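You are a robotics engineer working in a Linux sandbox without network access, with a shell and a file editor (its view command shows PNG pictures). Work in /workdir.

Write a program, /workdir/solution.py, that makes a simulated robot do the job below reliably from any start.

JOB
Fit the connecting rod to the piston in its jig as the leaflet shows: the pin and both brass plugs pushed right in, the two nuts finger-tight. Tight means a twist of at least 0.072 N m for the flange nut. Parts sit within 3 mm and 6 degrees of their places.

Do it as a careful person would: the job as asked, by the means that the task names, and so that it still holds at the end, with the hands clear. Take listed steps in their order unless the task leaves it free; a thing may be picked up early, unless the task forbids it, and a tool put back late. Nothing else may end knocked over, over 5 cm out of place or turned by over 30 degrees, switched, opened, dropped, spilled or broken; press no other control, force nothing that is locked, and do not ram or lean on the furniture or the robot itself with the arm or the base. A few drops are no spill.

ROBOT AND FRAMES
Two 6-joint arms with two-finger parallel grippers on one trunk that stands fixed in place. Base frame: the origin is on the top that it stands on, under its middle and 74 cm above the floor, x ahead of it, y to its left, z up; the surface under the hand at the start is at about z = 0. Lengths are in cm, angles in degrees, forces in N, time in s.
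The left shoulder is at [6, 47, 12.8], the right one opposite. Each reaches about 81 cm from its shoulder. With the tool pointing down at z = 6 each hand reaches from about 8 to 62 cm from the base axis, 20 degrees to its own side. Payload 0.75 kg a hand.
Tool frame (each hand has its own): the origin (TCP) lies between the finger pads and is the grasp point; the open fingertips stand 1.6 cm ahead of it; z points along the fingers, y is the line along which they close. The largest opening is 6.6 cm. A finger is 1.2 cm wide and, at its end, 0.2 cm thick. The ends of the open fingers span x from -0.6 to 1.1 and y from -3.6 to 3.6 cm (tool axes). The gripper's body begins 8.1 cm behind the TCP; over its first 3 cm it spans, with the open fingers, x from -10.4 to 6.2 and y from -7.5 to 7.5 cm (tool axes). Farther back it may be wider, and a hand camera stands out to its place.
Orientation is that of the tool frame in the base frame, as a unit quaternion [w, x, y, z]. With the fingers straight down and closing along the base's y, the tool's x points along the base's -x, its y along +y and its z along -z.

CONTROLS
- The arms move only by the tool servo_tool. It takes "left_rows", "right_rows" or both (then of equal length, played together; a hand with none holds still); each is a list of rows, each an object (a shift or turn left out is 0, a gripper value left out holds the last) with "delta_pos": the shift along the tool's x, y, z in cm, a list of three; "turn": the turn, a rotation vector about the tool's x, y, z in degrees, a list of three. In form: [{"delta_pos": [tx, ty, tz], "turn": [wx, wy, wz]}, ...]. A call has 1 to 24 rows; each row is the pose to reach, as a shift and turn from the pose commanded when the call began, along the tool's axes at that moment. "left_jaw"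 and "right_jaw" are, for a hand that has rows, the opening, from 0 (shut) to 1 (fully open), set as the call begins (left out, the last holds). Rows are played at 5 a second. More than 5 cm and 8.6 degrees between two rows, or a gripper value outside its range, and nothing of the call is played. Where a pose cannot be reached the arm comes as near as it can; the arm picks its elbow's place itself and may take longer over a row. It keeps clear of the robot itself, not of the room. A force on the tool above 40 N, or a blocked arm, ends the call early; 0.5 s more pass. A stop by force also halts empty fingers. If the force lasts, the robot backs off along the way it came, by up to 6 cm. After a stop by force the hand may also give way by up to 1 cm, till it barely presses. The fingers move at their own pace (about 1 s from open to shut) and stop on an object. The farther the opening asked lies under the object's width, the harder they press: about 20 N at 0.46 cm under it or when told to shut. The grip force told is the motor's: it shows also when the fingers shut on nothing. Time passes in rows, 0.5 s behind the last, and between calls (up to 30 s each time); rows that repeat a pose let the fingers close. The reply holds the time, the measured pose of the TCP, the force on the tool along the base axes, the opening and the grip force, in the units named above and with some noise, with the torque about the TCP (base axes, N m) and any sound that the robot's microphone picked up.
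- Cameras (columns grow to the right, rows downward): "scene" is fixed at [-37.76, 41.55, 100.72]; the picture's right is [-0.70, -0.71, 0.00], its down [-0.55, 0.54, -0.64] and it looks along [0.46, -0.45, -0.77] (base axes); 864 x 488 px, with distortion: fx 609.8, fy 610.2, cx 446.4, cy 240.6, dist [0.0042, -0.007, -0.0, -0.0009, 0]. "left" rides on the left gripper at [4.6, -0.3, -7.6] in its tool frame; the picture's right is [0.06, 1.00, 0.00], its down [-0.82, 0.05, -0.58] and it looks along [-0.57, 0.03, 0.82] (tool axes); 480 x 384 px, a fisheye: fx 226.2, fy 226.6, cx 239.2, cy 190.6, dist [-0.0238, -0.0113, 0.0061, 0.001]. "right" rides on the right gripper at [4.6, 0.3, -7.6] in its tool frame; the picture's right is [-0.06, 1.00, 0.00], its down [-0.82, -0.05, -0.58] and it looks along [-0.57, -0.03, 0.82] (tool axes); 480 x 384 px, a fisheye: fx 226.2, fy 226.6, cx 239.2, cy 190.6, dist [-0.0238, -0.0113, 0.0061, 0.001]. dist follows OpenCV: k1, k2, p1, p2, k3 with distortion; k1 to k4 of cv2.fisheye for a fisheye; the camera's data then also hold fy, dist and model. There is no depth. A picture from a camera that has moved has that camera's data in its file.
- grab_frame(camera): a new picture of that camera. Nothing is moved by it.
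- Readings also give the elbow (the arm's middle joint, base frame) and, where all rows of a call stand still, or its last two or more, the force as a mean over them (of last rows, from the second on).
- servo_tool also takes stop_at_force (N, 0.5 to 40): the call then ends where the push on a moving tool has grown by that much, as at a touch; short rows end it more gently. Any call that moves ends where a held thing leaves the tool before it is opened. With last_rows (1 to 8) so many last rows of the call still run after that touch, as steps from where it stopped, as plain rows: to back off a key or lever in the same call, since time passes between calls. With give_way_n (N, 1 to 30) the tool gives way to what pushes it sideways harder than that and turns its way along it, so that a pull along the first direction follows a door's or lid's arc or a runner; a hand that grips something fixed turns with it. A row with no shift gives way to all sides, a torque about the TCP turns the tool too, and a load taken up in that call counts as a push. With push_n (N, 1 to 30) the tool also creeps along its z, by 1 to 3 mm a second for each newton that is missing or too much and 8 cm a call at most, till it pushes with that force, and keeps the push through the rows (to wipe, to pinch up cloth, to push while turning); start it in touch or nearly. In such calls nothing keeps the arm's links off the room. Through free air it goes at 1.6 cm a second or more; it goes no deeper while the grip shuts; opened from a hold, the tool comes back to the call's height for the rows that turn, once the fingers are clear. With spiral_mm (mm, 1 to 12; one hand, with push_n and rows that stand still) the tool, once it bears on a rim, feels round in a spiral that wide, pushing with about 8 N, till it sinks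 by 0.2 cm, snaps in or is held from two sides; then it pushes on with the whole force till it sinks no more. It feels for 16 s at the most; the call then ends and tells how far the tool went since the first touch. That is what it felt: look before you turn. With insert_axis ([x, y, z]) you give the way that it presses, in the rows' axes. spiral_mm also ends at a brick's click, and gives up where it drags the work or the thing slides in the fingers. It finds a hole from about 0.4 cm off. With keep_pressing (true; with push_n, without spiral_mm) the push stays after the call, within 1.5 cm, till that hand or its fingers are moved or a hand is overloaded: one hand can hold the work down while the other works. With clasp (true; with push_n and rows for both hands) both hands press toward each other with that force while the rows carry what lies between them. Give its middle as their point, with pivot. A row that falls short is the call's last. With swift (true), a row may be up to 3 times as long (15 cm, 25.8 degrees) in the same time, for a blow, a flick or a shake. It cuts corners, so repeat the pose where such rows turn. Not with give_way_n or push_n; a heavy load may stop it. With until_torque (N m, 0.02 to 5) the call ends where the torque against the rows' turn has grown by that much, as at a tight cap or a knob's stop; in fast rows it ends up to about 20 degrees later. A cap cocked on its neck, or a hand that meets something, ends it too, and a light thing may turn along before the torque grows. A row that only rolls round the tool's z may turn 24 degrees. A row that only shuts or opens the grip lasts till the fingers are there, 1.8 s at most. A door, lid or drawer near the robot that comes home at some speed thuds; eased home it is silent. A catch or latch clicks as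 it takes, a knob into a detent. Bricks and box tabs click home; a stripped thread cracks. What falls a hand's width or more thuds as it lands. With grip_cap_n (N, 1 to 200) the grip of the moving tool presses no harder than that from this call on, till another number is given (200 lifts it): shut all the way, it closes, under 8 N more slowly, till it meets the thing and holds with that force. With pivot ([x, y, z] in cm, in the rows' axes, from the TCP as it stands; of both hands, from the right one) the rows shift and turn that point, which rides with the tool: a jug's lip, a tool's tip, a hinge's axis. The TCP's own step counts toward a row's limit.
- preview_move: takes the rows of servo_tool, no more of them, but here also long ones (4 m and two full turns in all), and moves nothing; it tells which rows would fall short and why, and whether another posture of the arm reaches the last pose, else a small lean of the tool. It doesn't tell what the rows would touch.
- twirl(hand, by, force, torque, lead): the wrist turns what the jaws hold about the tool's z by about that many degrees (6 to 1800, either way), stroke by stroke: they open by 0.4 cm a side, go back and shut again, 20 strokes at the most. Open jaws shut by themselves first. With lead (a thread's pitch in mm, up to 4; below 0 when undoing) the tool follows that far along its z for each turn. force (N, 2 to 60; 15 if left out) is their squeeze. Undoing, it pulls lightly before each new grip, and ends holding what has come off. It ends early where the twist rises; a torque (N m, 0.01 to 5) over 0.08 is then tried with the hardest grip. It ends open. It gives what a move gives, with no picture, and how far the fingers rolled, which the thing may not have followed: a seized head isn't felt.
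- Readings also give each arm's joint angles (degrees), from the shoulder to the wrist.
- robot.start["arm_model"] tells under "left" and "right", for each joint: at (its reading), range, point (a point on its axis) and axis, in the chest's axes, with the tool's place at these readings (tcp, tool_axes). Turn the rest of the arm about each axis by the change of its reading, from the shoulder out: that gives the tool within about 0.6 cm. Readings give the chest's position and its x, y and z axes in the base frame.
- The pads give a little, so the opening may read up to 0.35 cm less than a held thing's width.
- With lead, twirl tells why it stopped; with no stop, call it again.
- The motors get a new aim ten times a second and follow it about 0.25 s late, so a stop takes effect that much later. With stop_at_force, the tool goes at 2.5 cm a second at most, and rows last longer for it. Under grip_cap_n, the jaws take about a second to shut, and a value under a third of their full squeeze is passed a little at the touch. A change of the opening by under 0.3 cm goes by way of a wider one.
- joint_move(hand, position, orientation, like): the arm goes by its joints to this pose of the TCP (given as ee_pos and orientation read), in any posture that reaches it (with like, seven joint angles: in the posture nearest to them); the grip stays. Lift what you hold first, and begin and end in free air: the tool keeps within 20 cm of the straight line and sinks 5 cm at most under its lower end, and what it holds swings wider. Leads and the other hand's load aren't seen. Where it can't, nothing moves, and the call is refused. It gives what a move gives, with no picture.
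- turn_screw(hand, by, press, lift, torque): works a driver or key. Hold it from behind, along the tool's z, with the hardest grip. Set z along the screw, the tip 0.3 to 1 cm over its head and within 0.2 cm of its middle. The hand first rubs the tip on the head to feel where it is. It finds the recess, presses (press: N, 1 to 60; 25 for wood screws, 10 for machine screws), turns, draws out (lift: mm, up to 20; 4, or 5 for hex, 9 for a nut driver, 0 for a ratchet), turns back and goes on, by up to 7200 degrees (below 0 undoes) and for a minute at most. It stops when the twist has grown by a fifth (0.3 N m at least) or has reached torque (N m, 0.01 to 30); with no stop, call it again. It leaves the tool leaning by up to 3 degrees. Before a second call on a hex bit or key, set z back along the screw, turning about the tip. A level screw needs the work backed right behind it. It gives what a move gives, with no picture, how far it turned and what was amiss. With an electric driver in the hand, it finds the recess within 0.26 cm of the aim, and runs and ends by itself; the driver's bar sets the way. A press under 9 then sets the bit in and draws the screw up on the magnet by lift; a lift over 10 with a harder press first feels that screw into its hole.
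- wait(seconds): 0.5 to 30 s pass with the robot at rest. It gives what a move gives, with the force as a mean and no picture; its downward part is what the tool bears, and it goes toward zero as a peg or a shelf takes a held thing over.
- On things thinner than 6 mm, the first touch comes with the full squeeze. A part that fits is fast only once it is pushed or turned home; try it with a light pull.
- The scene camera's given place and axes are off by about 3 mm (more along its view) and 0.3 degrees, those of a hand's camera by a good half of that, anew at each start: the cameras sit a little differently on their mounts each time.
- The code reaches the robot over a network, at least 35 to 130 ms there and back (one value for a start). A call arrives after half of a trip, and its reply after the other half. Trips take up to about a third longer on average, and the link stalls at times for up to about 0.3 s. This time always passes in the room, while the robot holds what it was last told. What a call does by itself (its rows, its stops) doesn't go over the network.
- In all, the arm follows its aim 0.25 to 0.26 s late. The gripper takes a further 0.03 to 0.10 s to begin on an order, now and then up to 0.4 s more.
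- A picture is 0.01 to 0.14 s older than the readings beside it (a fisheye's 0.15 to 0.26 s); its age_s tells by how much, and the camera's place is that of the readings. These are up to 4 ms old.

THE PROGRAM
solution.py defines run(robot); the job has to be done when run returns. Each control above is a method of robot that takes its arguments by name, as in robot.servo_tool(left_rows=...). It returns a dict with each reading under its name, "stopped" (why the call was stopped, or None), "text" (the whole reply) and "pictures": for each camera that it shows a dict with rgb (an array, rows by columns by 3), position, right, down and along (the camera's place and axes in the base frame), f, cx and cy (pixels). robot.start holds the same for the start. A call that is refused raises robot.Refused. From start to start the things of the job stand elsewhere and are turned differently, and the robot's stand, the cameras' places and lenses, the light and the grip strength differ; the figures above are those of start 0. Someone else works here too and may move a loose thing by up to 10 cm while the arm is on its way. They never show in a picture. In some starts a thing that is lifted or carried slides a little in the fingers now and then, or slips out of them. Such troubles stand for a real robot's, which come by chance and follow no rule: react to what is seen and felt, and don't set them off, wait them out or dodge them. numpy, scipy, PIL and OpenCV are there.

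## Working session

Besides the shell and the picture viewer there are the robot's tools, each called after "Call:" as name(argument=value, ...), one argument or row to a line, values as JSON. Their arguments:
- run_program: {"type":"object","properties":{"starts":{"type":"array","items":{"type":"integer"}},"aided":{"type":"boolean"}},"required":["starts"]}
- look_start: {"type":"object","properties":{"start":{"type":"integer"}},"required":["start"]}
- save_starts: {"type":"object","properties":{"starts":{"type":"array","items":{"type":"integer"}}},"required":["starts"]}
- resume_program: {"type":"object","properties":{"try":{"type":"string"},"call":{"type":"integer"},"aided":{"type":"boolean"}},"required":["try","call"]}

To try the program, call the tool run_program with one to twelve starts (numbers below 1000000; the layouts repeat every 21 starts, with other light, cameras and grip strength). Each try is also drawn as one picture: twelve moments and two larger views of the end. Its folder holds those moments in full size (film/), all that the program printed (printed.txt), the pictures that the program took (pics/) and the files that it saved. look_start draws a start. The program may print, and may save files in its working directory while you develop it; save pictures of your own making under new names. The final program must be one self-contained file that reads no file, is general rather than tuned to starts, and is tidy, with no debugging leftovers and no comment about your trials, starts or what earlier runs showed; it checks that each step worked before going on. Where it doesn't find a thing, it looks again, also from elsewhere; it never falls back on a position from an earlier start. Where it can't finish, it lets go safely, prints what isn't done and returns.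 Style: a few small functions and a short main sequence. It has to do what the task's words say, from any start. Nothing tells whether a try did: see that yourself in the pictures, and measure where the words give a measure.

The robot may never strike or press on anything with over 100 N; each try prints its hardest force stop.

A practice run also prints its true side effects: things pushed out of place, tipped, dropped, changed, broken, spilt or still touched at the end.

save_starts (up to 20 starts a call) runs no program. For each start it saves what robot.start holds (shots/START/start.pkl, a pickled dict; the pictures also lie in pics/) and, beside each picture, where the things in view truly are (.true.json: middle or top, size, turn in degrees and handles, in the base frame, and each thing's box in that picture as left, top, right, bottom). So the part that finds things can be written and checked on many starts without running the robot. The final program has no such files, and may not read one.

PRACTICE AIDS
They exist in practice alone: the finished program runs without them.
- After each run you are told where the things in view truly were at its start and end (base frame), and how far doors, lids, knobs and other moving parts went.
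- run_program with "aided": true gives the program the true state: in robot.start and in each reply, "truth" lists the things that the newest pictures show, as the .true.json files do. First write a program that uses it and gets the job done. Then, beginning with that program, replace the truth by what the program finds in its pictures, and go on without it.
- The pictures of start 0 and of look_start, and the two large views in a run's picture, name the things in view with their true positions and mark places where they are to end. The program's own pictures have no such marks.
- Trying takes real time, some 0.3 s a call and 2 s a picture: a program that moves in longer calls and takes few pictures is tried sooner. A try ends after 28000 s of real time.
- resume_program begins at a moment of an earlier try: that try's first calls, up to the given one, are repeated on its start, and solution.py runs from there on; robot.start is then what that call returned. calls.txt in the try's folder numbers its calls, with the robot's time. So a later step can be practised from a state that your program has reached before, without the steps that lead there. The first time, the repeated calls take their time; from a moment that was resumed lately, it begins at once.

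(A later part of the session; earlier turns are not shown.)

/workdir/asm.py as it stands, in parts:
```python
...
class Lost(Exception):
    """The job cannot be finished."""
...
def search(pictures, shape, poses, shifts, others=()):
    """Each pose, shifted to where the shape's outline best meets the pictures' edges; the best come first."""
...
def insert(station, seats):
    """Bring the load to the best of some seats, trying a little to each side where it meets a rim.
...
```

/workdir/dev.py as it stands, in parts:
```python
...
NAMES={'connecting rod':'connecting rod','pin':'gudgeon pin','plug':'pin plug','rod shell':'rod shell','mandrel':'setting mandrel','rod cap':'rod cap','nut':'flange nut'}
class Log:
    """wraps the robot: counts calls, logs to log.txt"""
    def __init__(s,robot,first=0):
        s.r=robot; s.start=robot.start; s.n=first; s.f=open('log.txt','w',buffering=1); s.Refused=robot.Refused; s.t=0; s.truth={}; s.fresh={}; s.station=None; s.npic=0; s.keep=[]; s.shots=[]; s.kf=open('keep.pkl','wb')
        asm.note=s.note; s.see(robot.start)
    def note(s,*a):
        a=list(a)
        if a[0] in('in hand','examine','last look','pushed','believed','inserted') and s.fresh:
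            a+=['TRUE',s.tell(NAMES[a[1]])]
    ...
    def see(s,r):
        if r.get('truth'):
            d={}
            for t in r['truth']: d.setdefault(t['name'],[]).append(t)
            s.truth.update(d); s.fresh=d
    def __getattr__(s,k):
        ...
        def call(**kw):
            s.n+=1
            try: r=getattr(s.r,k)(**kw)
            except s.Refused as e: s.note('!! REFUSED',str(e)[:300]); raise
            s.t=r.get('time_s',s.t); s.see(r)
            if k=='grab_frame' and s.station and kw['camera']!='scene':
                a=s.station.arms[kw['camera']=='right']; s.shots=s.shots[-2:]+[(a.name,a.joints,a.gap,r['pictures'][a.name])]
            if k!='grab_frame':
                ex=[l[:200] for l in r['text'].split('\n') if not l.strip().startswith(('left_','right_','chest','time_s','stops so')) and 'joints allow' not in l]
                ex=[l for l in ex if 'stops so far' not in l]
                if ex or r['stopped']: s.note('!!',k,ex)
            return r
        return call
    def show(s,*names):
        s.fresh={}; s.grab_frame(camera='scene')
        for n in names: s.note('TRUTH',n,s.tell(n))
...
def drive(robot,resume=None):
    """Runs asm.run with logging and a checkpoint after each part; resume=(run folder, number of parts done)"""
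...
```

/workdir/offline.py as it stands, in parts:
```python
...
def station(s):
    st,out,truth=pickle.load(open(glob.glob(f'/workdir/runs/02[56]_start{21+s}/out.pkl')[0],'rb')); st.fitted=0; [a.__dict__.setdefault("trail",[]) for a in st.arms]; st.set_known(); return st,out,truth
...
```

```bash
cd /workdir && grep -n -B12 -A22 "force on\|overload\|above 40" runs/034_start13/log.txt | cut -c1-230 | sed -E 's/ +/ /g' | head -70; grep -n "stopped in\|stopped" runs/034_start13/log.txt | cut -c1-250
```

```text
253-[228 448s] look for plug [16.66 4.9 7.2 ]
254-[228 448s] views right [4.21 3.67 1.91]
255-[228 448s] route 24 0.0 0.0
256-[229 456s] route 44 0.0 0.0
257-[232 467s] route 14 0.0 0.0
258-[234 471s] route 35 0.0 0.0
259-[237 481s] spot plug 0.62 0.29 0.19 [ 17.32 11.08 0.82 16.09 15.41 -91.42]
260-[237 481s] choose plug 23.38 ('left', 1, False)
261-[237 481s] route 22 0.0 0.0
262-[238 490s] route 19 12.63 0.51
263-[240 497s] last look plug 0.32 [ 0.17 0.08 -0.02] [-0.47 0.14 -4.66] TRUE [([16.8, 10.7, 0.7], 83.0, 32), ([3.4, 34.5, 0.7], 129.0, 20)]
264-[241 499s] settle [-0.51 0.12 -1.71] [1.1 1.22 0.44]
265:[242 501s] !! servo_tool ['stopped in row 6 (left hand): the force on the tool passed its limit at 46 N (the readings are from after the stop); the commanded pose is now the measured one']
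266:[242 501s] TROUBLE plug the left arm was stopped: stopped in row 6 (left hand): the force on the tool passed its limit at 46 N (the readings are from after the stop); the commanded pose is now the measured one
267-[242 501s] look for plug [17.32 11.08 0.82]
268-[242 501s] views left [1.48 0. 1.67]
269-[242 501s] route 28 10.95 0.3
270-[245 512s] route 14 0.0 0.0
271-[247 516s] route 26 0.0 0.0
272-[250 525s] spot plug 0.69 0.33 0.18 [ 17.5 11.21 0.83 16.58 15.09 -94.33]
273-[250 525s] choose plug 20.16 ('left', 7, array([ 35.5 , 9.5 , 0.68, -81.04, 140.36, 14.29]))
274-[250 525s] route 40 2.21 0.05
275-[253 541s] last look plug 0.31 [-0.01 0.04 -0.01] [ 0.43 -0.07 1.53] TRUE [([16.8, 10.7, 0.7], 83.0, 32), ([3.4, 34.5, 0.7], 129.0, 20)]
276-[254 544s] settle [ 0. 0.1 -0.19] [ 0.06 -0.29 -0.15]
277-[255 545s] advance 0.55 [-0.07 0.36 -1.97] [0.6, -0.5, 1.2]
278-[256 547s] advance 1.1 [-0.09 0.47 -1.5 ] [0.1, -0.6, 1.7]
279-[257 548s] advance 1.65 [-0.04 0.32 -0.87] [-1.5, -0.2, 1.6]
280-[258 549s] advance 2.18 [-0.03 0.3 -0.32] [0.9, 0.1, 0.4]
281-[259 550s] advance 2.39 [-0.03 0.34 -0.2 ] [-0.2, -0.4, 1.0]
282-[260 551s] advance 2.52 [-0.04 0.32 -0.01] [0.0, -1.1, 0.7]
283-[261 553s] gripped plug 1.4 [-0.31 0.09 0.01 -0.12 -0.66 0.08]
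284-[263 555s] in hand plug 1.43 [ 0.32 0.08 0.06 2.29 0.44 -0.19 0.67 6.57] False TRUE [([16.8, 11.3, 5.1], 83.0, 33), ([3.4, 34.5, 0.7], 129.0, 20)]
285-[263 555s] route 18 5.48 0.3
286-[266 561s] in hand plug 1.43 [ 0.48 0.02 -0.01 0.67 0.45 -0.13 0.24 -1.75] True TRUE [([34.5, 8.5, 3.6], 57.0, 37), ([3.4, 34.5, 0.7], 129.0, 20)]
287-[267 564s] settle [-0.02 0.04 -0.1 ] [ 0.12 -0.86 0.04]
288-[268 566s] settle [-0.06 0. 0.07] [0.16 0.21 0.16]
126:[116 236s] !! servo_tool ['heard: thud', 'stopped in row 17 (left hand): the held thing left the tool; the commanded pose is now the measured one']
127:[116 236s] TROUBLE pin the left arm was stopped: stopped in row 17 (left hand): the held thing left the tool; the commanded pose is now the measured one
265:[242 501s] !! servo_tool ['stopped in row 6 (left hand): the force on the tool passed its limit at 46 N (the readings are from after the stop); the commanded pose is now the measured one']
266:[242 501s] TROUBLE plug the left arm was stopped: stopped in row 6 (left hand): the force on the tool passed its limit at 46 N (the readings are from after the stop); the commanded pose is now the measured one
377:[352 758s] TROUBLE plug the left arm was stopped: out of reach
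397:[372 801s] TROUBLE plug the left arm was stopped: out of reach
399:[373 807s] !! servo_tool ['heard: thud, thud, thud', 'stopped in row 14 (left hand): the held thing left the tool; the commanded pose is now the measured one']
400:[373 807s] TROUBLE plug the left arm was stopped: stopped in row 14 (left hand): the held thing left the tool; the commanded pose is now the measured one
```

```bash
cd /workdir && python - <<'E'
import re,glob,numpy as np
S=[]
for f in glob.glob('runs/03[0-4]_start*/log.txt')+glob.glob('runs/029_start*/log.txt'):
    for l in open(f):
        m=re.search(r'settle \[([^\]]*)\]',l)
        if m: S.append((np.array(m[1].split(),float),f,l[:12]))
S.sort(key=lambda s:-np.linalg.norm(s[0])); print(len(S))
for s in S[:14]: print(s)
print(np.percentile([np.linalg.norm(s[0]) for s in S],[50,90,99]))
E
grep -h "choose" runs/034_start1*/log.txt | awk '{c=0; for(i=1;i<=NF;i++) if($i ~ /^[0-9]+\.[0-9]+$/){c=$i;break}; print c, $4}' | sort -n | awk '{printf "%s:%s ", $2,$1}' | cut -c1-3000
```

```text
1641
(array([-3.11, -0.82, -4.98]), 'runs/033_start3/log.txt', '[520 915s] s')
(array([ 0.18, -0.1 ,  2.44]), 'runs/029_start0/log.txt', '[92 171s] se')
(array([ 0.33, -0.11,  2.39]), 'runs/029_start0/log.txt', '[144 254s] s')
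(array([ 0.24, -0.06,  2.38]), 'runs/029_start0/log.txt', '[57 118s] se')
(array([ 0.32, -0.09,  2.1 ]), 'runs/029_start0/log.txt', '[74 144s] se')
(array([-0.54, -0.18,  1.87]), 'runs/029_start6/log.txt', '[56 109s] se')
(array([-0.02,  0.17,  1.9 ]), 'runs/034_start15/log.txt', '[57 101s] se')
(array([-0.06, -0.05,  1.81]), 'runs/034_start17/log.txt', '[60 115s] se')
(array([-0.51,  0.12, -1.71]), 'runs/034_start13/log.txt', '[241 499s] s')
(array([-0.66, -0.3 ,  1.59]), 'runs/034_start19/log.txt', '[58 110s] se')
(array([0.15, 0.22, 1.7 ]), 'runs/029_start8/log.txt', '[73 125s] se')
(array([-0.56, -0.26,  1.54]), 'runs/034_start14/log.txt', '[81 151s] se')
(array([-0.53, -0.31,  1.54]), 'runs/034_start13/log.txt', '[57 105s] se')
(array([-0.35, -0.18,  1.58]), 'runs/029_start9/log.txt', '[57 115s] se')
[0.15297059 0.7553807  1.5036267 ]
nut:0.0 nut:0.0 nut:0.0 nut:0.0 nut:0.0 plug:0.0 plug:0.0 plug:0.0 plug:0.0 plug:0.0 plug:0.0 plug:0.0 plug:0.0 plug:0.0 plug:0.0 plug:0.0 plug:0.0 plug:0.0 plug:0.0 plug:0.0 rod:0.0 rod:0.0 nut:0.01 nut:0.01 nut:0.01 rod:0.01 rod:0.01 rod:0.01 mandrel:0.02 nut:0.02 nut:0.02 rod:0.03 connecting:0.04 mandrel:0.04 rod:0.04 mandrel:0.05 rod:0.05 rod:0.05 mandrel:0.06 rod:0.08 rod:0.09 connecting:0.1 connecting:0.1 nut:0.19 pin:0.24 pin:0.24 rod:0.29 rod:0.32 nut:0.37 nut:0.37 pin:0.37 nut:0.39 pin:0.94 connecting:1.07 connecting:1.5 connecting:1.56 connecting:1.58 connecting:1.9 rod:2.41 plug:2.57 plug:2.57 plug:2.58 connecting:2.64 pin:2.74 mandrel:2.78 connecting:2.82 plug:2.86 plug:3.57 plug:4.13 pin:4.44 pin:4.6 pin:4.81 pin:5.07 plug:5.48 mandrel:5.49 nut:5.77 nut:5.85 pin:6.0 nut:6.37 mandrel:6.72 plug:7.24 rod:8.15 rod:8.25 pin:8.82 nut:9.75 pin:9.81 plug:9.94 mandrel:10.0 mandrel:10.0 nut:10.0 nut:10.0 nut:10.0 nut:10.0 plug:10.0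 plug:10.0 plug:10.0 plug:10.0 rod:10.0 pin:10.29 pin:10.29 mandrel:10.73 plug:10.88 rod:11.24 mandrel:11.42 plug:11.8 mandrel:11.84 pin:12.48 plug:12.57 nut:12.71 plug:13.86 plug:13.96 nut:14.64 pin:14.66 plug:14.71 rod:19.47 rod:19.55 plug:19.69 pin:19.8 plug:20.16 plug:20.32 plug:20.74 nut:20.97 mandrel:20.98 nut:22.3 plug:23.38 plug:23.52 pin:23.78 rod:26.12 rod:26.63 plug:27.67 nut:28.01 plug:30.0 nut:30.57 plug:32.76 nut:34.56 plug:38.05 plug:40.0 plug:40.68 plug:40.87 plug:41.94 plug:45.23 plug:53.21 plug:61.88 plug:62.23 plug:66.93 
```

```bash
cd /workdir && grep -h -B12 "not gripped well" runs/034_start1*/log.txt | grep -E "choose|last look|gripped|TROUBLE" | cut -c1-200 | sed -E 's/ +/ /g'; grep -c "gripped [a-z]" runs/034_start1*/log.txt; grep -h TROUBLE runs/034_start1*/log.txt | cut -d']' -f2- | cut -c1-70 | sort | uniq -c | sort -rn
```

```text
[106 201s] choose pin 6.0 ('left', 0, False)
[109 215s] last look pin 0.34 [ 0.02 0.19 -0.01] [ 0.12 -0.05 -0.91] TRUE [([1.4, 26.6, 0.8], 53.0, 0)]
[115 225s] gripped pin 2.52 [ 0.13 -0.1 0.5 0.12 -0.05 0.13]
[117 228s] TROUBLE pin the pin was not gripped well
[313 616s] last look plug 0.33 [ 0.12 0.08 -0.01] [-0.2 0.4 0.24] TRUE [([15.9, 6.7, 7.2], 93.0, 11), ([25.1, -4.4, 0.7], 30.0, 37)]
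[322 630s] gripped plug 0.0 [-0.02 0.01 -0.09 -0.42 -0.18 -0.18]
[324 633s] TROUBLE plug the plug was not gripped well
[252 490s] last look plug 0.3 [ 0.1 -0.12 -0. ] [-0.48 0.02 0.01] TRUE [([35.6, -5.2, 0.7], 87.0, 17), ([19.0, -6.7, 7.2], -89.0, 8)]
[261 504s] gripped plug 0.0 [-0.21 0.05 -0.2 -0.33 -0.47 0.19]
[263 507s] TROUBLE plug the plug was not gripped well
[301 582s] choose plug 0.0 ('left', 0, False)
[303 590s] last look plug 0.28 [-0.07 -0.02 -0.01] [-0.01 -0.4 -1.29] TRUE [([35.3, 1.6, 0.7], 179.0, 120), ([19.0, -6.7, 7.2], -89.0, 8)]
[312 604s] gripped plug 0.01 [-0.18 -0.17 -0.22 0.59 -0.22 -0.44]
[314 607s] TROUBLE plug the plug was not gripped well
[264 526s] choose plug 0.0 ('left', 0, False)
[267 538s] last look plug 0.36 [-0. -0.02 -0. ] [ 0.27 -0.53 0.29] TRUE [([42.5, 9.6, 0.7], -151.0, 150), ([12.8, 32.5, 0.7], 114.0, 20)]
[275 551s] gripped plug 0.02 [ 0.02 -0.31 -0.12 0.84 0.01 0.18]
[277 554s] TROUBLE plug the plug was not gripped well
[399 827s] choose plug 0.0 ('right', 0, False)
[402 840s] last look plug 0.3 [0. 0.04 0. ] [ 0.25 -0.12 0.22] TRUE [([16.1, 1.8, 7.2], 88.0, 172), ([31.8, -7.9, 0.7], -116.0, 37)]
[411 852s] gripped plug 0.0 [-0.19 -0.12 -0.16 0.42 -0.2 0.01]
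[413 856s] TROUBLE plug the plug was not gripped well
[114 211s] choose pin 9.81 ('left', 0, False)
[116 218s] last look pin 0.3 [ 0.02 -0.34 -0.04] [ 0.51 0.14 -0.58] TRUE [([23.6, 18.5, 0.8], -82.0, 6)]
[124 233s] gripped pin 2.43 [ 0.33 -0.05 0.52 0.19 0.55 0.26]
[126 236s] TROUBLE pin the pin was not gripped well
[336 620s] choose mandrel 10.0 ('left', 2, array([25. , -4.5, 1.7, 0. , 0. , 30. ]))
[339 635s] last look mandrel 0.47 [0.05 0.01 0.02] [-0.91 0.17 0.77] TRUE [([24.8, 29.4, 1.7], -100.0, 0)]
[348 649s] gripped mandrel 2.96 [-0.17 -0.16 -0.09 0.3 -0.19 -0.03]
[350 652s] TROUBLE mandrel the mandrel was not gripped well
[387 726s] choose mandrel 0.06 ('right', 0, False)
[390 737s] last look mandrel 0.43 [-0.34 0.01 0.02] [ 0.16 -0.15 -0.7 ] TRUE [([25.3, -4.6, 1.7], -150.0, 11)]
[394 745s] gripped mandrel 3.61 [0.84 0.13 1.71 0.06 0.2 0.09]
[396 748s] TROUBLE mandrel the mandrel was not gripped well
[341 715s] choose plug 40.68 ('left', 14, array([ 39. , 6. , 0.68, 145.57, 84.04, -25.67]))
[343 724s] last look plug 0.27 [-0.16 -0.28 -0.03] [ 0.12 -0.08 2.2 ] TRUE [([15.9, 1.6, 7.2], 93.0, 11), ([4.2, 35.4, 0.7], 74.0, 20)]
[351 736s] gripped plug 0.71 [ 0.06 0.02 -0.11 -0.1 0.32 0.26]
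[353 740s] TROUBLE plug the plug was not gripped well
runs/034_start10/log.txt:18
runs/034_start11/log.txt:17
runs/034_start12/log.txt:23
runs/034_start13/log.txt:7
runs/034_start14/log.txt:15
runs/034_start15/log.txt:10
runs/034_start16/log.txt:16
runs/034_start17/log.txt:12
runs/034_start18/log.txt:15
runs/034_start19/log.txt:6
     14  TROUBLE plug the left arm was stopped: out of reach
      6  TROUBLE plug the plug was not gripped well
      2  TROUBLE pin the pin was not gripped well
      2  TROUBLE nut the right arm was stopped: stopped in row 11 (right hand)
      2  TROUBLE mandrel the mandrel was not gripped well
      1  TROUBLE plug the plug is no longer there
      1  TROUBLE plug the plug has slipped out
      1  TROUBLE plug the plug has not stayed in the bore
      1  TROUBLE plug the left arm was stopped: stopped in row 6 (left hand): 
      1  TROUBLE plug the left arm was stopped: stopped in row 14 (left hand):
      1  TROUBLE pin the pin is no longer there
      1  TROUBLE pin the left arm was stopped: stopped in row 17 (left hand): 
```

```bash
cd /workdir && python - <<'E'
import re,glob,numpy as np
np.set_printoptions(precision=2,suppress=True,linewidth=200)
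for part in('plug','pin'):
  out=[]
  for f in sorted(glob.glob('runs/03[0-4]_start*/log.txt')+glob.glob('runs/029_start*/log.txt')):
    L=open(f).read().split('\n'); g=None; adv=[]
    for i,l in enumerate(L):
        m=re.search(r'choose '+part+r" \S+ \('(\w+)', (\d+)",l)
        if m: g=int(m[2]); adv=[]
        m=re.search(r'advance \S+ \[([^\]]*)\] \[([^\]]*)\]',l)
        if m: adv.append(m[2])
        m=re.search(r'gripped '+part+r' (\S+) \[([^\]]*)\]',l)
        if m and g in(0,1):
            h=re.search(r'in hand \w+ \S+ \[([^\]]*)\] (\w+)',L[i+1]) 
            out.append((float(m[1]),np.array(m[2].split(),float)[:3],f[5:16],g,adv[-1],h and np.array(h[1].split(),float)[(0 if h[2]=='True' else 4):][:4]))
  for o in sorted(out,key=lambda o:o[1][0]): print(part,*o)
E
```

```text
plug 0.0 [-0.21  0.05 -0.2 ] 034_start11 0 0.1, -0.1, 1.8 None
plug 0.0 [-0.19 -0.12 -0.16] 034_start12 0 0.0, 0.3, 1.0 None
plug 0.01 [-0.18 -0.17 -0.22] 034_start11 0 -0.2, -0.9, 1.2 None
plug 1.41 [-0.17 -0.01  0.15] 034_start15 0 2.4, 0.3, 7.0 [ 0.5  -0.01  0.02 -0.96]
plug 1.41 [-0.09 -0.03 -0.04] 034_start10 1 -1.0, -0.9, 11.7 [ 0.49 -0.08 -0.12 18.13]
plug 1.43 [-0.07 -0.05  0.05] 034_start15 0 -0.1, 0.2, 0.4 [ 0.41  0.    0.   -0.01]
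plug 1.43 [-0.06 -0.13 -0.01] 034_start13 0 0.3, 0.2, 1.4 [ 0.47 -0.02  0.08 -1.98]
plug 1.42 [-0.05 -0.12 -0.04] 034_start10 0 0.5, -0.3, 1.5 [ 0.5  -0.08  0.05 -0.86]
plug 1.42 [-0.05  0.03  0.01] 034_start11 0 1.2, 0.2, 1.4 [ 0.49 -0.05  0.06 -1.16]
plug 1.41 [-0.04 -0.02 -0.09] 034_start10 0 -0.7, 1.3, 1.7 [ 0.5  -0.05  0.05 -0.58]
plug 1.44 [-0.03 -0.03  0.02] 034_start17 1 0.4, 0.0, 4.5 [ 0.53 -0.05  0.07 -1.7 ]
plug 0.0 [-0.02  0.01 -0.09] 034_start10 0 1.0, 1.2, 1.1 None
plug 1.4 [-0.02 -0.02 -0.04] 034_start14 0 0.5, -2.0, 9.9 [ 0.52 -0.02  0.07 -0.75]
plug 1.39 [-0.02  0.1  -0.29] 034_start17 0 -1.0, -1.4, 0.6 [ 0.43 -0.02  0.   -0.66]
plug 1.36 [-0.02  0.13  0.08] 034_start18 0 0.3, 2.9, 14.5 [ 0.45 -0.11  0.01  0.31]
plug 1.42 [-0.02 -0.05  0.01] 034_start18 0 0.3, 1.0, 1.2 [ 0.47 -0.    0.05 -1.9 ]
plug 1.41 [-0.01  0.17 -0.09] 034_start19 0 -0.5, -0.3, 1.8 [ 0.48 -0.01  0.06 -1.29]
plug 1.41 [0.01 0.08 0.03] 034_start13 0 -0.9, -0.2, 1.4 [ 0.51 -0.03  0.03 -1.13]
plug 0.02 [ 0.02 -0.31 -0.12] 034_start12 0 0.0, 0.0, 1.2 None
plug 1.42 [ 0.04  0.01 -0.07] 034_start12 0 -0.7, -1.5, 5.8 [ 0.43 -0.05 -0.   -0.37]
plug 1.43 [ 0.04 -0.23 -0.03] 034_start16 0 0.4, 0.1, 2.1 [ 0.49 -0.05 -0.02 -0.37]
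plug 1.44 [ 0.04  0.   -0.03] 034_start16 1 0.7, 0.2, 1.7 [ 0.53 -0.04  0.04 -1.32]
plug 1.42 [ 0.07 -0.05 -0.11] 034_start11 0 -0.5, -0.3, 0.9 [ 0.49 -0.01  0.02 -1.03]
plug 1.39 [ 0.07  0.18 -0.08] 034_start12 1 -0.5, 0.9, 0.8 [ 0.39 -0.08  0.12 -2.64]
plug 1.44 [ 0.2   0.24 -0.07] 034_start14 0 0.4, -1.4, 0.0 [ 0.48 -0.01  0.03 -2.28]
pin 1.5 [-0.06  0.04 -0.04] 034_start14 0 -2.4, 2.9, 2.7 [ 0.56  0.01  0.07 -0.13]
pin 1.49 [-0.03 -0.08  0.03] 034_start12 0 -0.7, 0.7, 1.6 [ 0.54  0.11 -0.03 -0.78]
pin 1.5 [-0.02  0.09 -0.04] 034_start13 1 0.3, 0.6, 0.8 [ 0.43 -0.03  0.05 -1.01]
pin 1.45 [-0.02  0.01 -0.04] 034_start19 0 0.6, 1.4, 1.2 [ 0.55 -0.12  0.07 -0.09]
pin 1.49 [-0.   -0.05 -0.04] 034_start10 0 -0.9, -0.5, 3.2 [ 0.48  0.02  0.03 -0.84]
pin 1.52 [ 0.01  0.06 -0.03] 034_start11 1 1.0, -0.3, 0.2 [ 0.41 -0.03  0.14  0.57]
pin 1.51 [ 0.04 -0.24  0.02] 034_start15 0 -2.6, -0.6, 5.3 [ 0.46 -0.11  0.02  0.09]
pin 1.52 [ 0.04  0.02 -0.03] 034_start17 0 -2.0, -1.4, 2.0 [ 0.42  0.04  0.01 -1.  ]
pin 1.48 [ 0.07  0.05 -0.11] 034_start13 0 -0.5, 1.0, 1.8 [ 0.52  0.04  0.06 -0.23]
pin 2.52 [ 0.13 -0.1   0.5 ] 034_start10 0 -1.2, -4.6, 11.1 None
pin 1.47 [ 0.16 -0.02  0.23] 034_start18 1 -4.6, -6.4, 13.6 [ 0.46 -0.09  0.01  0.67]
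pin 1.47 [ 0.21 -0.04  0.17] 034_start16 0 -4.5, -8.9, 15.0 [ 0.5  -0.09  0.1   0.17]
pin 2.43 [ 0.33 -0.05  0.52] 034_start14 0 -0.6, 3.0, 9.4 None
```

```bash
cd /workdir && grep CHECKPOINT runs/034_start17/log.txt; cat t_drift.py; python t_drift.py 034_start17 034_start18 2>&1 | head -50; grep -n "def drive" -A3 dev.py | head
```

```text
[35 52s] CHECKPOINT 0 cpu 16.1
[84 154s] CHECKPOINT 1 cpu 22.24
[200 359s] CHECKPOINT 2 cpu 43.34
[296 558s] CHECKPOINT 3 cpu 82.23
[343 642s] CHECKPOINT 4 cpu 93.09
[410 763s] CHECKPOINT 5 cpu 103.68
[454 848s] CHECKPOINT 6 cpu 114.36
[497 930s] CHECKPOINT 7 cpu 125.45
[618 1189s] CHECKPOINT 8 cpu 154.66
[726 1390s] CHECKPOINT 9 cpu 162.78
import pickle,sys,numpy as np
T=pickle.load(open('truth.pkl','rb'))
def kept(run):
    f=open(f'runs/{run}/keep.pkl','rb')
    while True:
        try: yield pickle.load(f)
        except EOFError: return
for run in sys.argv[1:]:
    print('==',run); last=None; c=None; on=False; out=[]
    for n,kind,part,shots,load,fresh in kept(run):
        if 'piston' in fresh: c=np.array(fresh['piston'][0]['centre']); yaw=fresh['piston'][0]['yaw']
        if part=='rod shell': on=True
        if not on: continue
        r=(tuple(sorted(round(t['centre'][1]-c[1],1) for t in fresh.get('pin plug',[])+fresh.get('gudgeon pin',[]))))
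        if r: out.append(f"{n}:{kind[:2]}.{part[-3:]} {' '.join(map(str,r))}")
    print(' | '.join(out))
== 034_start17
370:la.ell -1.7 0.1 1.9 | 380:in.ell -1.7 0.1 1.9 | 384:in.ell -1.7 0.1 1.9 | 394:in.ell -1.7 0.1 1.9 | 410:ex.ell -1.7 0.1 1.9 | 414:ex.rod -1.7 0.1 1.9 | 424:la.rel -1.7 0.1 1.9 | 435:in.rel -1.7 0.1 1.9 | 439:in.rel -1.7 0.1 1.9 | 454:ex.rel -1.7 0.1 1.9 | 458:ex.rod -1.7 0.1 1.9 | 467:la.cap -1.7 0.1 1.9 | 478:in.cap -1.7 0.1 1.9 | 481:in.cap -1.7 0.1 1.9 | 497:ex.cap -1.7 0.1 1.9 | 501:ex.rod -1.7 0.1 1.9 | 512:la.nut -1.7 0.1 1.9 | 522:in.nut -1.7 0.1 1.9 | 525:in.nut -1.7 0.1 1.9 | 541:la.nut -1.7 0.1 1.9 | 551:in.nut -1.7 0.1 1.9 | 555:in.nut -1.7 0.1 1.9 | 618:ex.nut -1.6 0.4 2.2 | 622:ex.rod -1.6 0.4 2.2 | 631:la.nut -1.6 0.4 2.2 | 643:in.nut -1.6 0.4 2.2 | 646:in.nut -1.6 0.4 2.2 | 726:ex.nut -1.5 0.3 2.2
== 034_start18
293:la.ell -1.7 0.1 1.9 | 304:in.ell -1.7 0.1 1.9 | 308:in.ell -1.7 0.1 1.9 | 320:ex.ell -1.7 0.1 1.9 | 324:ex.rod -1.7 0.1 1.9 | 333:la.rel -1.7 0.1 1.9 | 344:in.rel -1.7 0.1 1.9 | 347:in.rel -1.7 0.1 1.9 | 365:la.rel -1.7 0.1 1.9 | 377:in.rel -1.7 0.1 1.9 | 380:in.rel -1.7 0.1 1.9 | 395:ex.rel -1.7 0.1 1.9 | 399:ex.rod -1.7 0.1 1.9 | 409:la.cap -1.7 0.1 1.9 | 420:in.cap -1.7 0.1 1.9 | 423:in.cap -1.7 0.1 1.9 | 442:la.cap -1.7 0.1 1.9 | 453:in.cap -1.7 0.1 1.9 | 456:in.cap -1.7 0.1 1.9 | 499:la.cap -1.7 0.1 1.9 | 509:in.cap -1.7 0.1 1.9 | 513:in.cap -1.7 0.1 1.9 | 537:la.cap -1.7 0.1 1.9 | 547:in.cap -1.7 0.1 1.9 | 550:in.cap -1.7 0.1 1.9 | 568:ex.cap -1.7 0.1 1.9 | 572:ex.rod -1.7 0.1 1.9 | 583:la.nut -1.7 0.1 1.9 | 596:in.nut -1.7 0.1 1.9 | 599:in.nut -1.7 0.1 1.9 | 666:ex.nut -1.7 0.2 2.0 | 670:ex.rod -1.7 0.2 2.0 | 680:la.nut -1.7 0.2 2.0 | 691:in.nut -1.7 0.2 2.0 | 694:in.nut -1.7 0.2 2.0 | 714:la.nut -1.7 0.2 2.0 | 725:in.nut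 -1.7 0.2 2.0 | 728:in.nut -1.7 0.2 2.0 | 790:ex.nut -1.7 0.3 2.2 | 827:ex.nut -1.7 0.3 2.2
50:def drive(robot,resume=None):
51-    """Runs asm.run with logging and a checkpoint after each part; resume=(run folder, number of parts done)"""
52-    log=Log(robot); done=[]; install=asm.install; init=Station.__init__; old=None
53-    if resume:
```

```bash
cd /workdir && python - <<'E'
s=open('dev.py').read()
s=s.replace("""                if ex or r['stopped']: s.note('!!',k,ex)
""","""                if ex or r['stopped']: s.note('!!',k,ex)
                if TRACE and TRACE(s):
                    s.n+=1; s.fresh={}; s.see(s.r.grab_frame(camera='scene')); a=s.station.busy
                    print('   trace',*[f"{n[-4:]} {t['centre']} {t['yaw']}" for n in('pin plug','gudgeon pin','connecting rod','piston') for t in s.fresh.get(n,[])],a and r[a.name+'_force'],a and r[a.name+'_torque'],file=s.f)
""").replace("class Log:","TRACE=None\nclass Log:")
open('dev.py','w').write(s)
E
cat > solution.py <<'E'
import sys; sys.path.insert(0,'/workdir')
import dev,asm
def run(robot):
    on=[]
    f=asm.screw_on
    def g(*a):
        on.append(1); f(*a); raise asm.Lost('test end')
    asm.screw_on=g
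    dev.TRACE=lambda s:bool(on)
    dev.drive(robot,('034_start17',7))
E
```

```text
(no output)
```

Call:
resume_program(
  try="034_start17",
  call=497,
  aided=true,
)

```text
start 17: the program ran to its end; ended at 1220 s after 189 calls; force stops 0; side effects: none; picture: runs/036_start17/film.png
truly, at the start (base frame, cm): connecting rod middle [18.0, 17.0, 9.0], turned -90.0 degrees; gudgeon pin middle [2.8, 28.3, 0.8], turned 94.0 degrees; pin plug middle [5.4, 12.1, 0.7], turned -27.0 degrees; pin plug middle [-2.8, 33.4, 0.7], turned -11.0 degrees; rod shell middle [29.2, -11.6, 0.8], turned -142.0 degrees; setting mandrel middle [17.7, -38.3, 1.7], turned -170.0 degrees; rod cap middle [1.2, -16.4, 1.1], turned -54.0 degrees; flange nut middle [-0.6, -34.7, 0.5], turned -92.0 degrees; flange nut middle [3.1, -31.3, 0.5], turned -108.0 degrees; mandrel holder middle [21.0, -24.0, 1.1], turned -90.0 degrees; leaflet middle [53.2, -15.3, 13.3], turned -105.0 degrees; nut holder middle [9.0, -29.0, 0.9], turned -90.0 degrees; blue bench bin middle [59.0, 47.0, 3.8], turned -87.0 degrees; piston middle [16.0, 0.0, 7.1], turned -90.0 degrees; rod holder middle [18.0, 17.0, 6.1], turned -90.0 degrees; pin holder middle [8.0, 26.0, 1.1], turned -90.0 degrees
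truly, at the end (base frame, cm): connecting rod middle [16.0, 0.0, 13.3], turned 90.0 degrees; gudgeon pin middle [16.0, 0.2, 7.2], turned -90.0 degrees; pin plug middle [16.0, -1.6, 7.2], turned -90.0 degrees; pin plug middle [16.0, 2.1, 7.2], turned 90.0 degrees; rod shell middle [16.0, -0.1, 16.4], turned 90.0 degrees; setting mandrel middle [16.0, -0.1, 17.2], turned 90.0 degrees; rod cap middle [16.0, 0.0, 18.3], turned 89.0 degrees; flange nut middle [13.4, 0.0, 19.9], turned 49.0 degrees; flange nut middle [3.1, -31.3, 0.5], turned -108.0 degrees; mandrel holder middle [21.0, -24.0, 1.1], turned -90.0 degrees; nut holder middle [9.0, -29.0, 0.9], turned -90.0 degrees; pin holder middle [8.0, 26.0, 1.1], turned -90.0 degrees; rod holder middle [17.9, 17.3, 6.1], turned -90.0 degrees; blue bench bin middle [59.0, 47.0, 3.8], turned -87.0 degrees
Stopped because test end. Not done: nut, nut
```

```bash
cd /workdir; grep -E "trace|stroke|tightened|inserted|examine|!!" runs/036_start17/log.txt | sed -E 's/ +/ /g' | cut -c1-260 | sed -n '1,120p'
```

```text
[501 937s] examine connecting rod 0.19 [ 0.02 0.02 0.04 -0.36 -0.36 -0.1 ] TRUE [([16.0, 0.0, 13.3], 90.0, 0)]
[532 1013s] inserted nut -0.0 (0, 0) [0.16 0.04 0.74] [-0.19 0.04 0.1 ] TRUE [([25.6, -8.5, 0.5], 120.0, 1), ([3.1, -31.3, 0.5], -108.0, 0)]
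[564 1087s] inserted nut -0.04 (0, 0) [0.55 0.03 0.99] [0.14 0.03 0.71] TRUE [([13.4, 0.0, 20.7], 60.0, 0), ([3.1, -31.3, 0.5], -108.0, 0)]
 trace plug [16.0, -1.6, 7.2] -91.0 plug [16.0, 2.0, 7.2] 88.0 pin [16.0, 0.2, 7.2] -91.0 rod [16.0, 0.0, 13.3] 90.0 ston [16.0, 0.0, 7.1] -91.0 [3.1, 5.3, 1.1] [-0.21, -0.02, 0.05]
[566 1091s] stroke -127.13 251.82 False 0.66 [ 0.4 -0.16 1. ] 1.19
 trace plug [15.9, -1.6, 7.2] -91.0 plug [16.0, 2.0, 7.2] 88.0 pin [16.0, 0.2, 7.2] -91.0 rod [16.0, 0.0, 13.3] 90.0 ston [16.0, 0.0, 7.1] -91.0 [1.5, 4.5, 1.2] [-0.04, -0.05, 0.05]
 trace plug [15.9, -1.6, 7.2] -91.0 plug [16.0, 2.0, 7.2] 88.0 pin [16.0, 0.2, 7.2] -91.0 rod [16.0, 0.0, 13.3] 90.0 ston [16.0, 0.0, 7.1] -91.0 [-0.1, 3.0, 0.3] [-0.04, 0.03, -0.03]
 trace plug [16.0, -1.6, 7.2] -91.0 plug [16.0, 2.0, 7.2] 89.0 pin [16.0, 0.2, 7.2] -91.0 rod [16.0, 0.0, 13.3] 90.0 ston [16.0, 0.0, 7.1] -91.0 [0.4, 2.1, 0.1] [-0.05, 0.07, -0.06]
 trace plug [16.0, -1.6, 7.2] -90.0 plug [16.0, 2.0, 7.2] 89.0 pin [16.0, 0.2, 7.2] -90.0 rod [16.0, 0.0, 13.3] 90.0 ston [16.0, 0.0, 7.1] -90.0 [2.5, 1.9, 0.4] [-0.05, -0.06, 0.03]
[574 1101s] stroke -114.81 239.29 False 0.58 [ 0.42 -0.18 1.17] 1.23
 trace plug [16.0, -1.6, 7.2] -90.0 plug [16.0, 2.0, 7.2] 89.0 pin [16.0, 0.2, 7.2] -90.0 rod [16.0, 0.0, 13.3] 90.0 ston [16.0, 0.0, 7.1] -90.0 [0.2, 2.9, 0.5] [-0.01, -0.02, 0.0]
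 trace plug [16.0, -1.6, 7.2] -90.0 plug [16.0, 2.0, 7.2] 89.0 pin [16.0, 0.2, 7.2] -90.0 rod [16.0, 0.0, 13.3] 90.0 ston [16.0, 0.0, 7.1] -90.0 [1.3, 2.0, 0.7] [-0.01, -0.01, -0.04]
 trace plug [16.0, -1.6, 7.2] -90.0 plug [16.0, 2.0, 7.2] 89.0 pin [16.0, 0.2, 7.2] -90.0 rod [16.0, 0.0, 13.3] 90.0 ston [16.0, 0.0, 7.1] -90.0 [-0.4, 2.0, 0.7] [-0.02, -0.01, -0.04]
 trace plug [16.0, -1.6, 7.2] -90.0 plug [16.0, 2.0, 7.2] 89.0 pin [16.0, 0.2, 7.2] -90.0 rod [16.0, 0.0, 13.3] 90.0 ston [16.0, 0.0, 7.1] -90.0 [0.5, 2.6, 0.5] [-0.03, -0.04, -0.03]
 trace plug [16.0, -1.6, 7.2] -90.0 plug [16.0, 2.0, 7.2] 89.0 pin [16.0, 0.2, 7.2] -90.0 rod [16.0, 0.0, 13.3] 90.0 ston [16.0, 0.0, 7.1] -90.0 [-0.4, 3.5, 1.1] [-0.09, 0.0, -0.06]
 trace plug [16.0, -1.6, 7.2] -90.0 plug [16.0, 2.0, 7.2] 89.0 pin [16.0, 0.2, 7.2] -90.0 rod [16.0, 0.0, 13.3] 90.0 ston [16.0, 0.0, 7.1] -90.0 [-0.5, 4.4, 3.7] [-0.1, 0.04, -0.07]
 trace plug [16.0, -1.6, 7.2] -90.0 plug [16.0, 2.0, 7.2] 90.0 pin [16.0, 0.2, 7.2] -90.0 rod [16.0, 0.0, 13.3] 90.0 ston [16.0, 0.0, 7.1] -90.0 [2.3, 1.3, 0.8] [-0.11, 0.08, 0.05]
[588 1114s] stroke -115.06 239.72 False 0.5 [ 0.37 -0.09 1.08] 1.21
 trace plug [16.0, -1.6, 7.2] -90.0 plug [16.0, 2.0, 7.2] 90.0 pin [16.0, 0.2, 7.2] -90.0 rod [16.0, 0.0, 13.3] 90.0 ston [16.0, 0.0, 7.1] -90.0 [-0.3, -1.1, -0.9] [0.02, -0.02, 0.01]
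 trace plug [16.0, -1.6, 7.2] -90.0 plug [16.0, 2.0, 7.2] 90.0 pin [16.0, 0.2, 7.2] -90.0 rod [16.0, 0.0, 13.3] 90.0 ston [16.0, 0.0, 7.1] -90.0 [0.0, 2.3, 1.4] [-0.01, -0.01, -0.05]
 trace plug [16.0, -1.6, 7.2] -90.0 plug [16.0, 2.0, 7.2] 90.0 pin [16.0, 0.2, 7.2] -90.0 rod [16.0, 0.0, 13.3] 90.0 ston [16.0, 0.0, 7.1] -90.0 [0.0, 3.0, 1.5] [-0.06, -0.01, -0.06]
 trace plug [16.0, -1.6, 7.2] -90.0 plug [16.0, 2.0, 7.2] 90.0 pin [16.0, 0.2, 7.2] -90.0 rod [16.0, 0.0, 13.3] 90.0 ston [16.0, 0.0, 7.1] -90.0 [0.0, 4.2, 1.6] [-0.06, 0.0, -0.04]
 trace plug [16.0, -1.6, 7.2] -90.0 plug [16.0, 2.0, 7.2] 90.0 pin [16.0, 0.2, 7.2] -90.0 rod [16.0, 0.0, 13.3] 90.0 ston [16.0, 0.0, 7.1] -90.0 [-0.8, -1.0, -0.7] [0.04, -0.01, -0.02]
 trace plug [16.0, -1.6, 7.2] -90.0 plug [16.0, 2.0, 7.2] 90.0 pin [16.0, 0.2, 7.2] -90.0 rod [16.0, 0.0, 13.3] 90.0 ston [16.0, 0.0, 7.1] -90.0 [0.1, -2.2, -1.7] [0.04, -0.05, -0.01]
 trace plug [16.0, -1.6, 7.2] -90.0 plug [16.0, 2.0, 7.2] 90.0 pin [16.0, 0.2, 7.2] -90.0 rod [16.0, 0.0, 13.3] 90.0 ston [16.0, 0.0, 7.1] -90.0 [0.1, -2.2, -0.8] [0.01, -0.02, 0.01]
 trace plug [16.0, -1.6, 7.2] -90.0 plug [16.0, 2.1, 7.2] 89.0 pin [16.0, 0.2, 7.2] -90.0 rod [16.0, 0.0, 13.3] 90.0 ston [16.0, 0.0, 7.1] -90.0 [0.9, -1.2, 0.0] [0.09, -0.01, -0.01]
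 trace plug [16.0, -1.6, 7.2] -90.0 plug [16.0, 2.0, 7.2] 90.0 pin [16.0, 0.2, 7.2] -90.0 rod [16.0, 0.0, 13.3] 90.0 ston [16.0, 0.0, 7.1] -90.0 [1.8, 0.0, 0.4] [0.0, -0.07, 0.04]
[606 1130s] stroke -114.7 238.85 False 0.41 [ 0.39 -0.05 0.88] 1.21
 trace plug [16.0, -1.6, 7.2] -90.0 plug [16.0, 2.0, 7.2] 90.0 pin [16.0, 0.2, 7.2] -90.0 rod [16.0, 0.0, 13.3] 90.0 ston [16.0, 0.0, 7.1] -90.0 [0.4, -0.8, -1.0] [0.04, 0.03, 0.03]
 trace plug [16.0, -1.6, 7.2] -90.0 plug [16.0, 2.0, 7.2] 90.0 pin [16.0, 0.2, 7.2] -90.0 rod [16.0, 0.0, 13.3] 90.0 ston [16.0, 0.0, 7.1] -90.0 [-0.5, -1.1, -0.6] [0.05, 0.01, -0.05]
 trace plug [16.0, -1.6, 7.2] -90.0 plug [16.0, 2.0, 7.2] 90.0 pin [16.0, 0.2, 7.2] -90.0 rod [16.0, 0.0, 13.3] 90.0 ston [16.0, 0.0, 7.1] -90.0 [1.0, -1.3, -0.1] [0.04, 0.02, -0.04]
 trace plug [16.0, -1.6, 7.2] -90.0 plug [16.0, 2.1, 7.2] 90.0 pin [16.0, 0.3, 7.2] -90.0 rod [16.0, 0.0, 13.3] 90.0 ston [16.0, 0.0, 7.1] -90.0 [2.1, 0.0, 0.3] [-0.08, -0.06, 0.01]
[614 1140s] stroke -115.16 239.47 False 0.33 [ 0.35 -0.07 0.9 ] 1.26
 trace plug [16.0, -1.6, 7.2] -90.0 plug [16.0, 2.1, 7.2] 90.0 pin [16.0, 0.2, 7.2] -90.0 rod [16.0, 0.0, 13.3] 90.0 ston [16.0, 0.0, 7.1] -90.0 [2.0, 3.3, 1.2] [-0.06, -0.03, 0.0]
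 trace plug [16.0, -1.6, 7.2] -90.0 plug [16.0, 2.1, 7.2] 90.0 pin [16.0, 0.2, 7.2] -90.0 rod [16.0, 0.0, 13.3] 90.0 ston [16.0, 0.0, 7.1] -90.0 [-0.1, 1.4, -0.7] [0.07, 0.0, -0.04]
 trace plug [16.0, -1.6, 7.2] -90.0 plug [16.0, 2.1, 7.2] 90.0 pin [16.0, 0.2, 7.2] -90.0 rod [16.0, 0.0, 13.3] 90.0 ston [16.0, 0.0, 7.1] -90.0 [0.2, 1.1, 0.3] [-0.05, 0.01, -0.03]
 trace plug [16.0, -1.6, 7.2] -90.0 plug [16.0, 2.1, 7.2] 90.0 pin [16.0, 0.2, 7.2] -90.0 rod [16.0, 0.0, 13.3] 90.0 ston [16.0, 0.0, 7.1] -90.0 [1.0, 4.2, 2.8] [-0.04, 0.03, -0.03]
 trace plug [16.0, -1.6, 7.2] -90.0 plug [16.0, 2.1, 7.2] 90.0 pin [16.0, 0.2, 7.2] -90.0 rod [16.0, 0.0, 13.3] 90.0 ston [16.0, 0.0, 7.1] -90.0 [0.1, 4.2, 2.2] [0.0, 0.01, -0.03]
 trace plug [16.0, -1.6, 7.2] -90.0 plug [16.0, 2.1, 7.2] 90.0 pin [16.0, 0.3, 7.2] -90.0 rod [16.0, 0.0, 13.3] 90.0 ston [16.0, 0.0, 7.1] -90.0 [1.8, 1.7, 0.8] [-0.17, -0.09, 0.04]
[626 1153s] stroke -115.05 239.3 False 0.25 [ 0.33 -0.06 0.7 ] 1.22
 trace plug [16.0, -1.6, 7.2] -90.0 plug [16.0, 2.1, 7.2] 90.0 pin [16.0, 0.2, 7.2] -90.0 rod [16.0, 0.0, 13.3] 90.0 ston [16.0, 0.0, 7.1] -90.0 [1.1, 3.2, 0.4] [-0.01, -0.03, 0.09]
 trace plug [16.0, -1.6, 7.2] -90.0 plug [16.0, 2.1, 7.2] 90.0 pin [16.0, 0.2, 7.2] -90.0 rod [16.0, 0.0, 13.3] 90.0 ston [16.0, 0.0, 7.1] -90.0 [-0.3, 1.4, -0.4] [-0.04, -0.03, -0.02]
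 trace plug [16.0, -1.6, 7.2] -90.0 plug [16.0, 2.1, 7.2] 90.0 pin [16.0, 0.2, 7.2] -90.0 rod [16.0, 0.0, 13.3] 90.0 ston [16.0, 0.0, 7.1] -90.0 [1.5, 3.5, 0.3] [-0.08, 0.02, -0.05]
 trace plug [16.0, -1.6, 7.2] -90.0 plug [16.0, 2.1, 7.2] 90.0 pin [16.0, 0.3, 7.2] -90.0 rod [16.0, 0.0, 13.3] 90.0 ston [16.0, 0.0, 7.1] -90.0 [2.7, 2.0, 1.7] [-0.2, 0.04, 0.1]
[634 1165s] stroke -114.78 238.69 False 0.16 [ 0.34 -0.04 0.69] 1.21
 trace plug [16.0, -1.6, 7.2] -90.0 plug [16.0, 2.1, 7.2] 90.0 pin [16.0, 0.2, 7.2] -90.0 rod [16.0, 0.0, 13.3] 90.0 ston [16.0, 0.0, 7.1] -90.0 [0.2, -2.4, -1.2] [0.05, -0.04, 0.06]
 trace plug [16.0, -1.6, 7.2] -90.0 plug [16.0, 2.1, 7.2] 90.0 pin [16.0, 0.2, 7.2] -90.0 rod [16.0, 0.0, 13.3] 90.0 ston [16.0, 0.0, 7.1] -90.0 [0.3, 1.9, 1.2] [-0.03, 0.03, -0.01]
 trace plug [16.0, -1.6, 7.2] -90.0 plug [16.0, 2.1, 7.2] 90.0 pin [16.0, 0.2, 7.2] -90.0 rod [16.0, 0.0, 13.3] 90.0 ston [16.0, 0.0, 7.1] -90.0 [1.1, 4.0, 1.7] [0.01, -0.01, -0.04]
 trace plug [16.0, -1.6, 7.2] -90.0 plug [16.0, 2.1, 7.2] 90.0 pin [16.0, 0.2, 7.2] -90.0 rod [16.0, 0.0, 13.3] 90.0 ston [16.0, 0.0, 7.1] -90.0 [1.1, 4.7, 2.1] [-0.02, 0.03, -0.02]
 trace plug [16.0, -1.6, 7.2] -90.0 plug [16.0, 2.1, 7.2] 89.0 pin [16.0, 0.2, 7.2] -90.0 rod [16.0, 0.0, 13.3] 90.0 ston [16.0, 0.0, 7.1] -90.0 [1.0, 2.6, 1.4] [0.0, -0.09, -0.02]
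 trace plug [16.0, -1.6, 7.2] -90.0 plug [16.0, 2.1, 7.2] 89.0 pin [16.0, 0.2, 7.2] -90.0 rod [16.0, 0.0, 13.3] 90.0 ston [16.0, 0.0, 7.1] -90.0 [2.3, 1.1, -0.6] [0.01, 0.01, 0.05]
[646 1177s] stroke -115.31 239.78 False 0.08 [ 0.29 -0.04 0.43] 1.21
 trace plug [16.0, -1.6, 7.2] -90.0 plug [16.0, 2.1, 7.2] 89.0 pin [16.0, 0.2, 7.2] -90.0 rod [16.0, 0.0, 13.3] 90.0 ston [16.0, 0.0, 7.1] -90.0 [0.5, -1.2, -1.0] [0.03, -0.05, 0.06]
 trace plug [16.0, -1.6, 7.2] -90.0 plug [16.0, 2.1, 7.2] 89.0 pin [16.0, 0.2, 7.2] -90.0 rod [16.0, 0.0, 13.3] 90.0 ston [16.0, 0.0, 7.1] -90.0 [-0.4, 2.5, -0.6] [-0.01, -0.03, -0.03]
 trace plug [16.0, -1.6, 7.2] -90.0 plug [16.0, 2.1, 7.2] 89.0 pin [16.0, 0.2, 7.2] -90.0 rod [16.0, 0.0, 13.3] 90.0 ston [16.0, 0.0, 7.1] -90.0 [0.5, 3.5, 0.5] [-0.03, 0.05, -0.06]
[653 1188s] !! servo_tool ['stopped in row 12 (right hand): the torque grew by the amount asked; the commanded pose is now the measured one']
 trace plug [16.0, -1.6, 7.2] -90.0 plug [16.0, 2.1, 7.2] 89.0 pin [16.0, 0.2, 7.2] -90.0 rod [16.0, 0.0, 13.3] 90.0 ston [16.0, 0.0, 7.1] -90.0 [0.7, 1.7, 1.2] [-0.07, 0.12, -0.13]
[654 1188s] stroke -114.77 236.06 True -0.0 [ 0.34 -0.07 0.44] 1.25
 trace plug [16.0, -1.6, 7.2] -90.0 plug [16.0, 2.1, 7.2] 90.0 pin [16.0, 0.2, 7.2] -90.0 rod [16.0, 0.0, 13.3] 90.0 ston [16.0, 0.0, 7.1] -90.0 [0.0, 0.8, -0.1] [0.0, 0.03, -0.01]
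 trace plug [16.0, -1.6, 7.2] -90.0 plug [16.0, 2.1, 7.2] 90.0 pin [16.0, 0.2, 7.2] -90.0 rod [16.0, 0.0, 13.3] 90.0 ston [16.0, 0.0, 7.1] -90.0 [-1.0, -4.9, -2.6] [0.08, 0.02, -0.01]
 trace plug [16.0, -1.6, 7.2] -90.0 plug [16.0, 2.1, 7.2] 90.0 pin [16.0, 0.2, 7.2] -90.0 rod [16.0, 0.0, 13.3] 90.0 ston [16.0, 0.0, 7.1] -90.0 [-0.8, -4.0, -1.5] [-0.05, -0.02, -0.05]
 trace plug [16.0, -1.6, 7.2] -90.0 plug [16.0, 2.1, 7.2] 90.0 pin [16.0, 0.2, 7.2] -90.0 rod [16.0, 0.0, 13.3] 90.0 ston [16.0, 0.0, 7.1] -90.0 [0.7, 5.5, 3.0] [-0.07, 0.02, -0.02]
 trace plug [16.0, -1.6, 7.2] -90.0 plug [16.0, 2.1, 7.2] 90.0 pin [16.0, 0.2, 7.2] -90.0 rod [16.0, 0.0, 13.3] 90.0 ston [16.0, 0.0, 7.1] -90.0 [0.6, 6.8, 1.8] [-0.05, 0.05, -0.02]
 trace plug [16.0, -1.6, 7.2] -90.0 plug [16.0, 2.1, 7.2] 90.0 pin [16.0, 0.2, 7.2] -90.0 rod [16.0, 0.0, 13.3] 90.0 ston [16.0, 0.0, 7.1] -90.0 [1.2, 5.8, 2.6] [0.01, 0.02, -0.02]
 trace plug [16.0, -1.6, 7.2] -90.0 plug [16.0, 2.1, 7.2] 90.0 pin [16.0, 0.2, 7.2] -90.0 rod [16.0, 0.0, 13.3] 90.0 ston [16.0, 0.0, 7.1] -90.0 [1.7, 6.4, 2.6] [-0.02, 0.05, -0.06]
 trace plug [16.0, -1.6, 7.2] -90.0 plug [16.0, 2.1, 7.2] 90.0 pin [16.0, 0.2, 7.2] -90.0 rod [16.0, 0.0, 13.3] 90.0 ston [16.0, 0.0, 7.1] -90.0 [0.7, 6.1, 1.5] [-0.06, 0.0, -0.04]
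 trace plug [16.0, -1.6, 7.2] -90.0 plug [16.0, 2.1, 7.2] 89.0 pin [16.0, 0.2, 7.2] -90.0 rod [16.0, 0.0, 13.3] 90.0 ston [16.0, 0.0, 7.1] -90.0 [1.2, 5.2, -0.2] [0.06, 0.03, -0.04]
[673 1204s] !! servo_tool ['stopped in row 4 (right hand): the torque grew by the amount asked; the commanded pose is now the measured one']
 trace plug [16.0, -1.6, 7.2] -90.0 plug [16.0, 2.1, 7.2] 90.0 pin [16.0, 0.2, 7.2] -90.0 rod [16.0, 0.0, 13.3] 90.0 ston [16.0, 0.0, 7.1] -90.0 [1.2, 0.5, 0.4] [-0.01, 0.11, -0.02]
[674 1204s] tightened True 3.97 1.22 1.22 [0.06, 0.03, -0.04] [-0.01, 0.11, -0.02]
 trace plug [16.0, -1.6, 7.2] -90.0 plug [16.0, 2.1, 7.2] 90.0 pin [16.0, 0.2, 7.2] -90.0 rod [16.0, 0.0, 13.3] 90.0 ston [16.0, 0.0, 7.1] -90.0 [-0.1, -0.3, -0.6] [0.04, 0.0, -0.03]
 trace plug [16.0, -1.6, 7.2] -90.0 plug [16.0, 2.1, 7.2] 90.0 pin [16.0, 0.2, 7.2] -90.0 rod [16.0, 0.0, 13.3] 90.0 ston [16.0, 0.0, 7.1] -90.0 [-1.5, -6.8, -2.3] [0.04, 0.04, -0.02]
 trace plug [16.0, -1.6, 7.2] -90.0 plug [16.0, 2.1, 7.2] 90.0 pin [16.0, 0.2, 7.2] -90.0 rod [16.0, 0.0, 13.3] 90.0 ston [16.0, 0.0, 7.1] -90.0 [1.3, 5.0, 2.0] [-0.08, 0.01, -0.05]
 trace plug [16.0, -1.6, 7.2] -90.0 plug [16.0, 2.1, 7.2] 90.0 pin [16.0, 0.2, 7.2] -90.0 rod [16.0, 0.0, 13.3] 90.0 ston [16.0, 0.0, 7.1] -90.0 [-0.8, -3.3, -2.2] [0.0, 0.03, 0.07]
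[684 1215s] examine nut 0.32 [-0.09 -0.01 0.02 -2.25 -1.37 4.43] TRUE [([13.4, 0.0, 19.9], 49.0, 0), ([3.1, -31.3, 0.5], -108.0, 0)]
 trace plug [16.0, -1.6, 7.2] -90.0 plug [16.0, 2.1, 7.2] 90.0 pin [16.0, 0.2, 7.2] -90.0 rod [16.0, 0.0, 13.3] 90.0 [0.9, 0.1, 2.5] [0.02, -0.02, -0.05]
```

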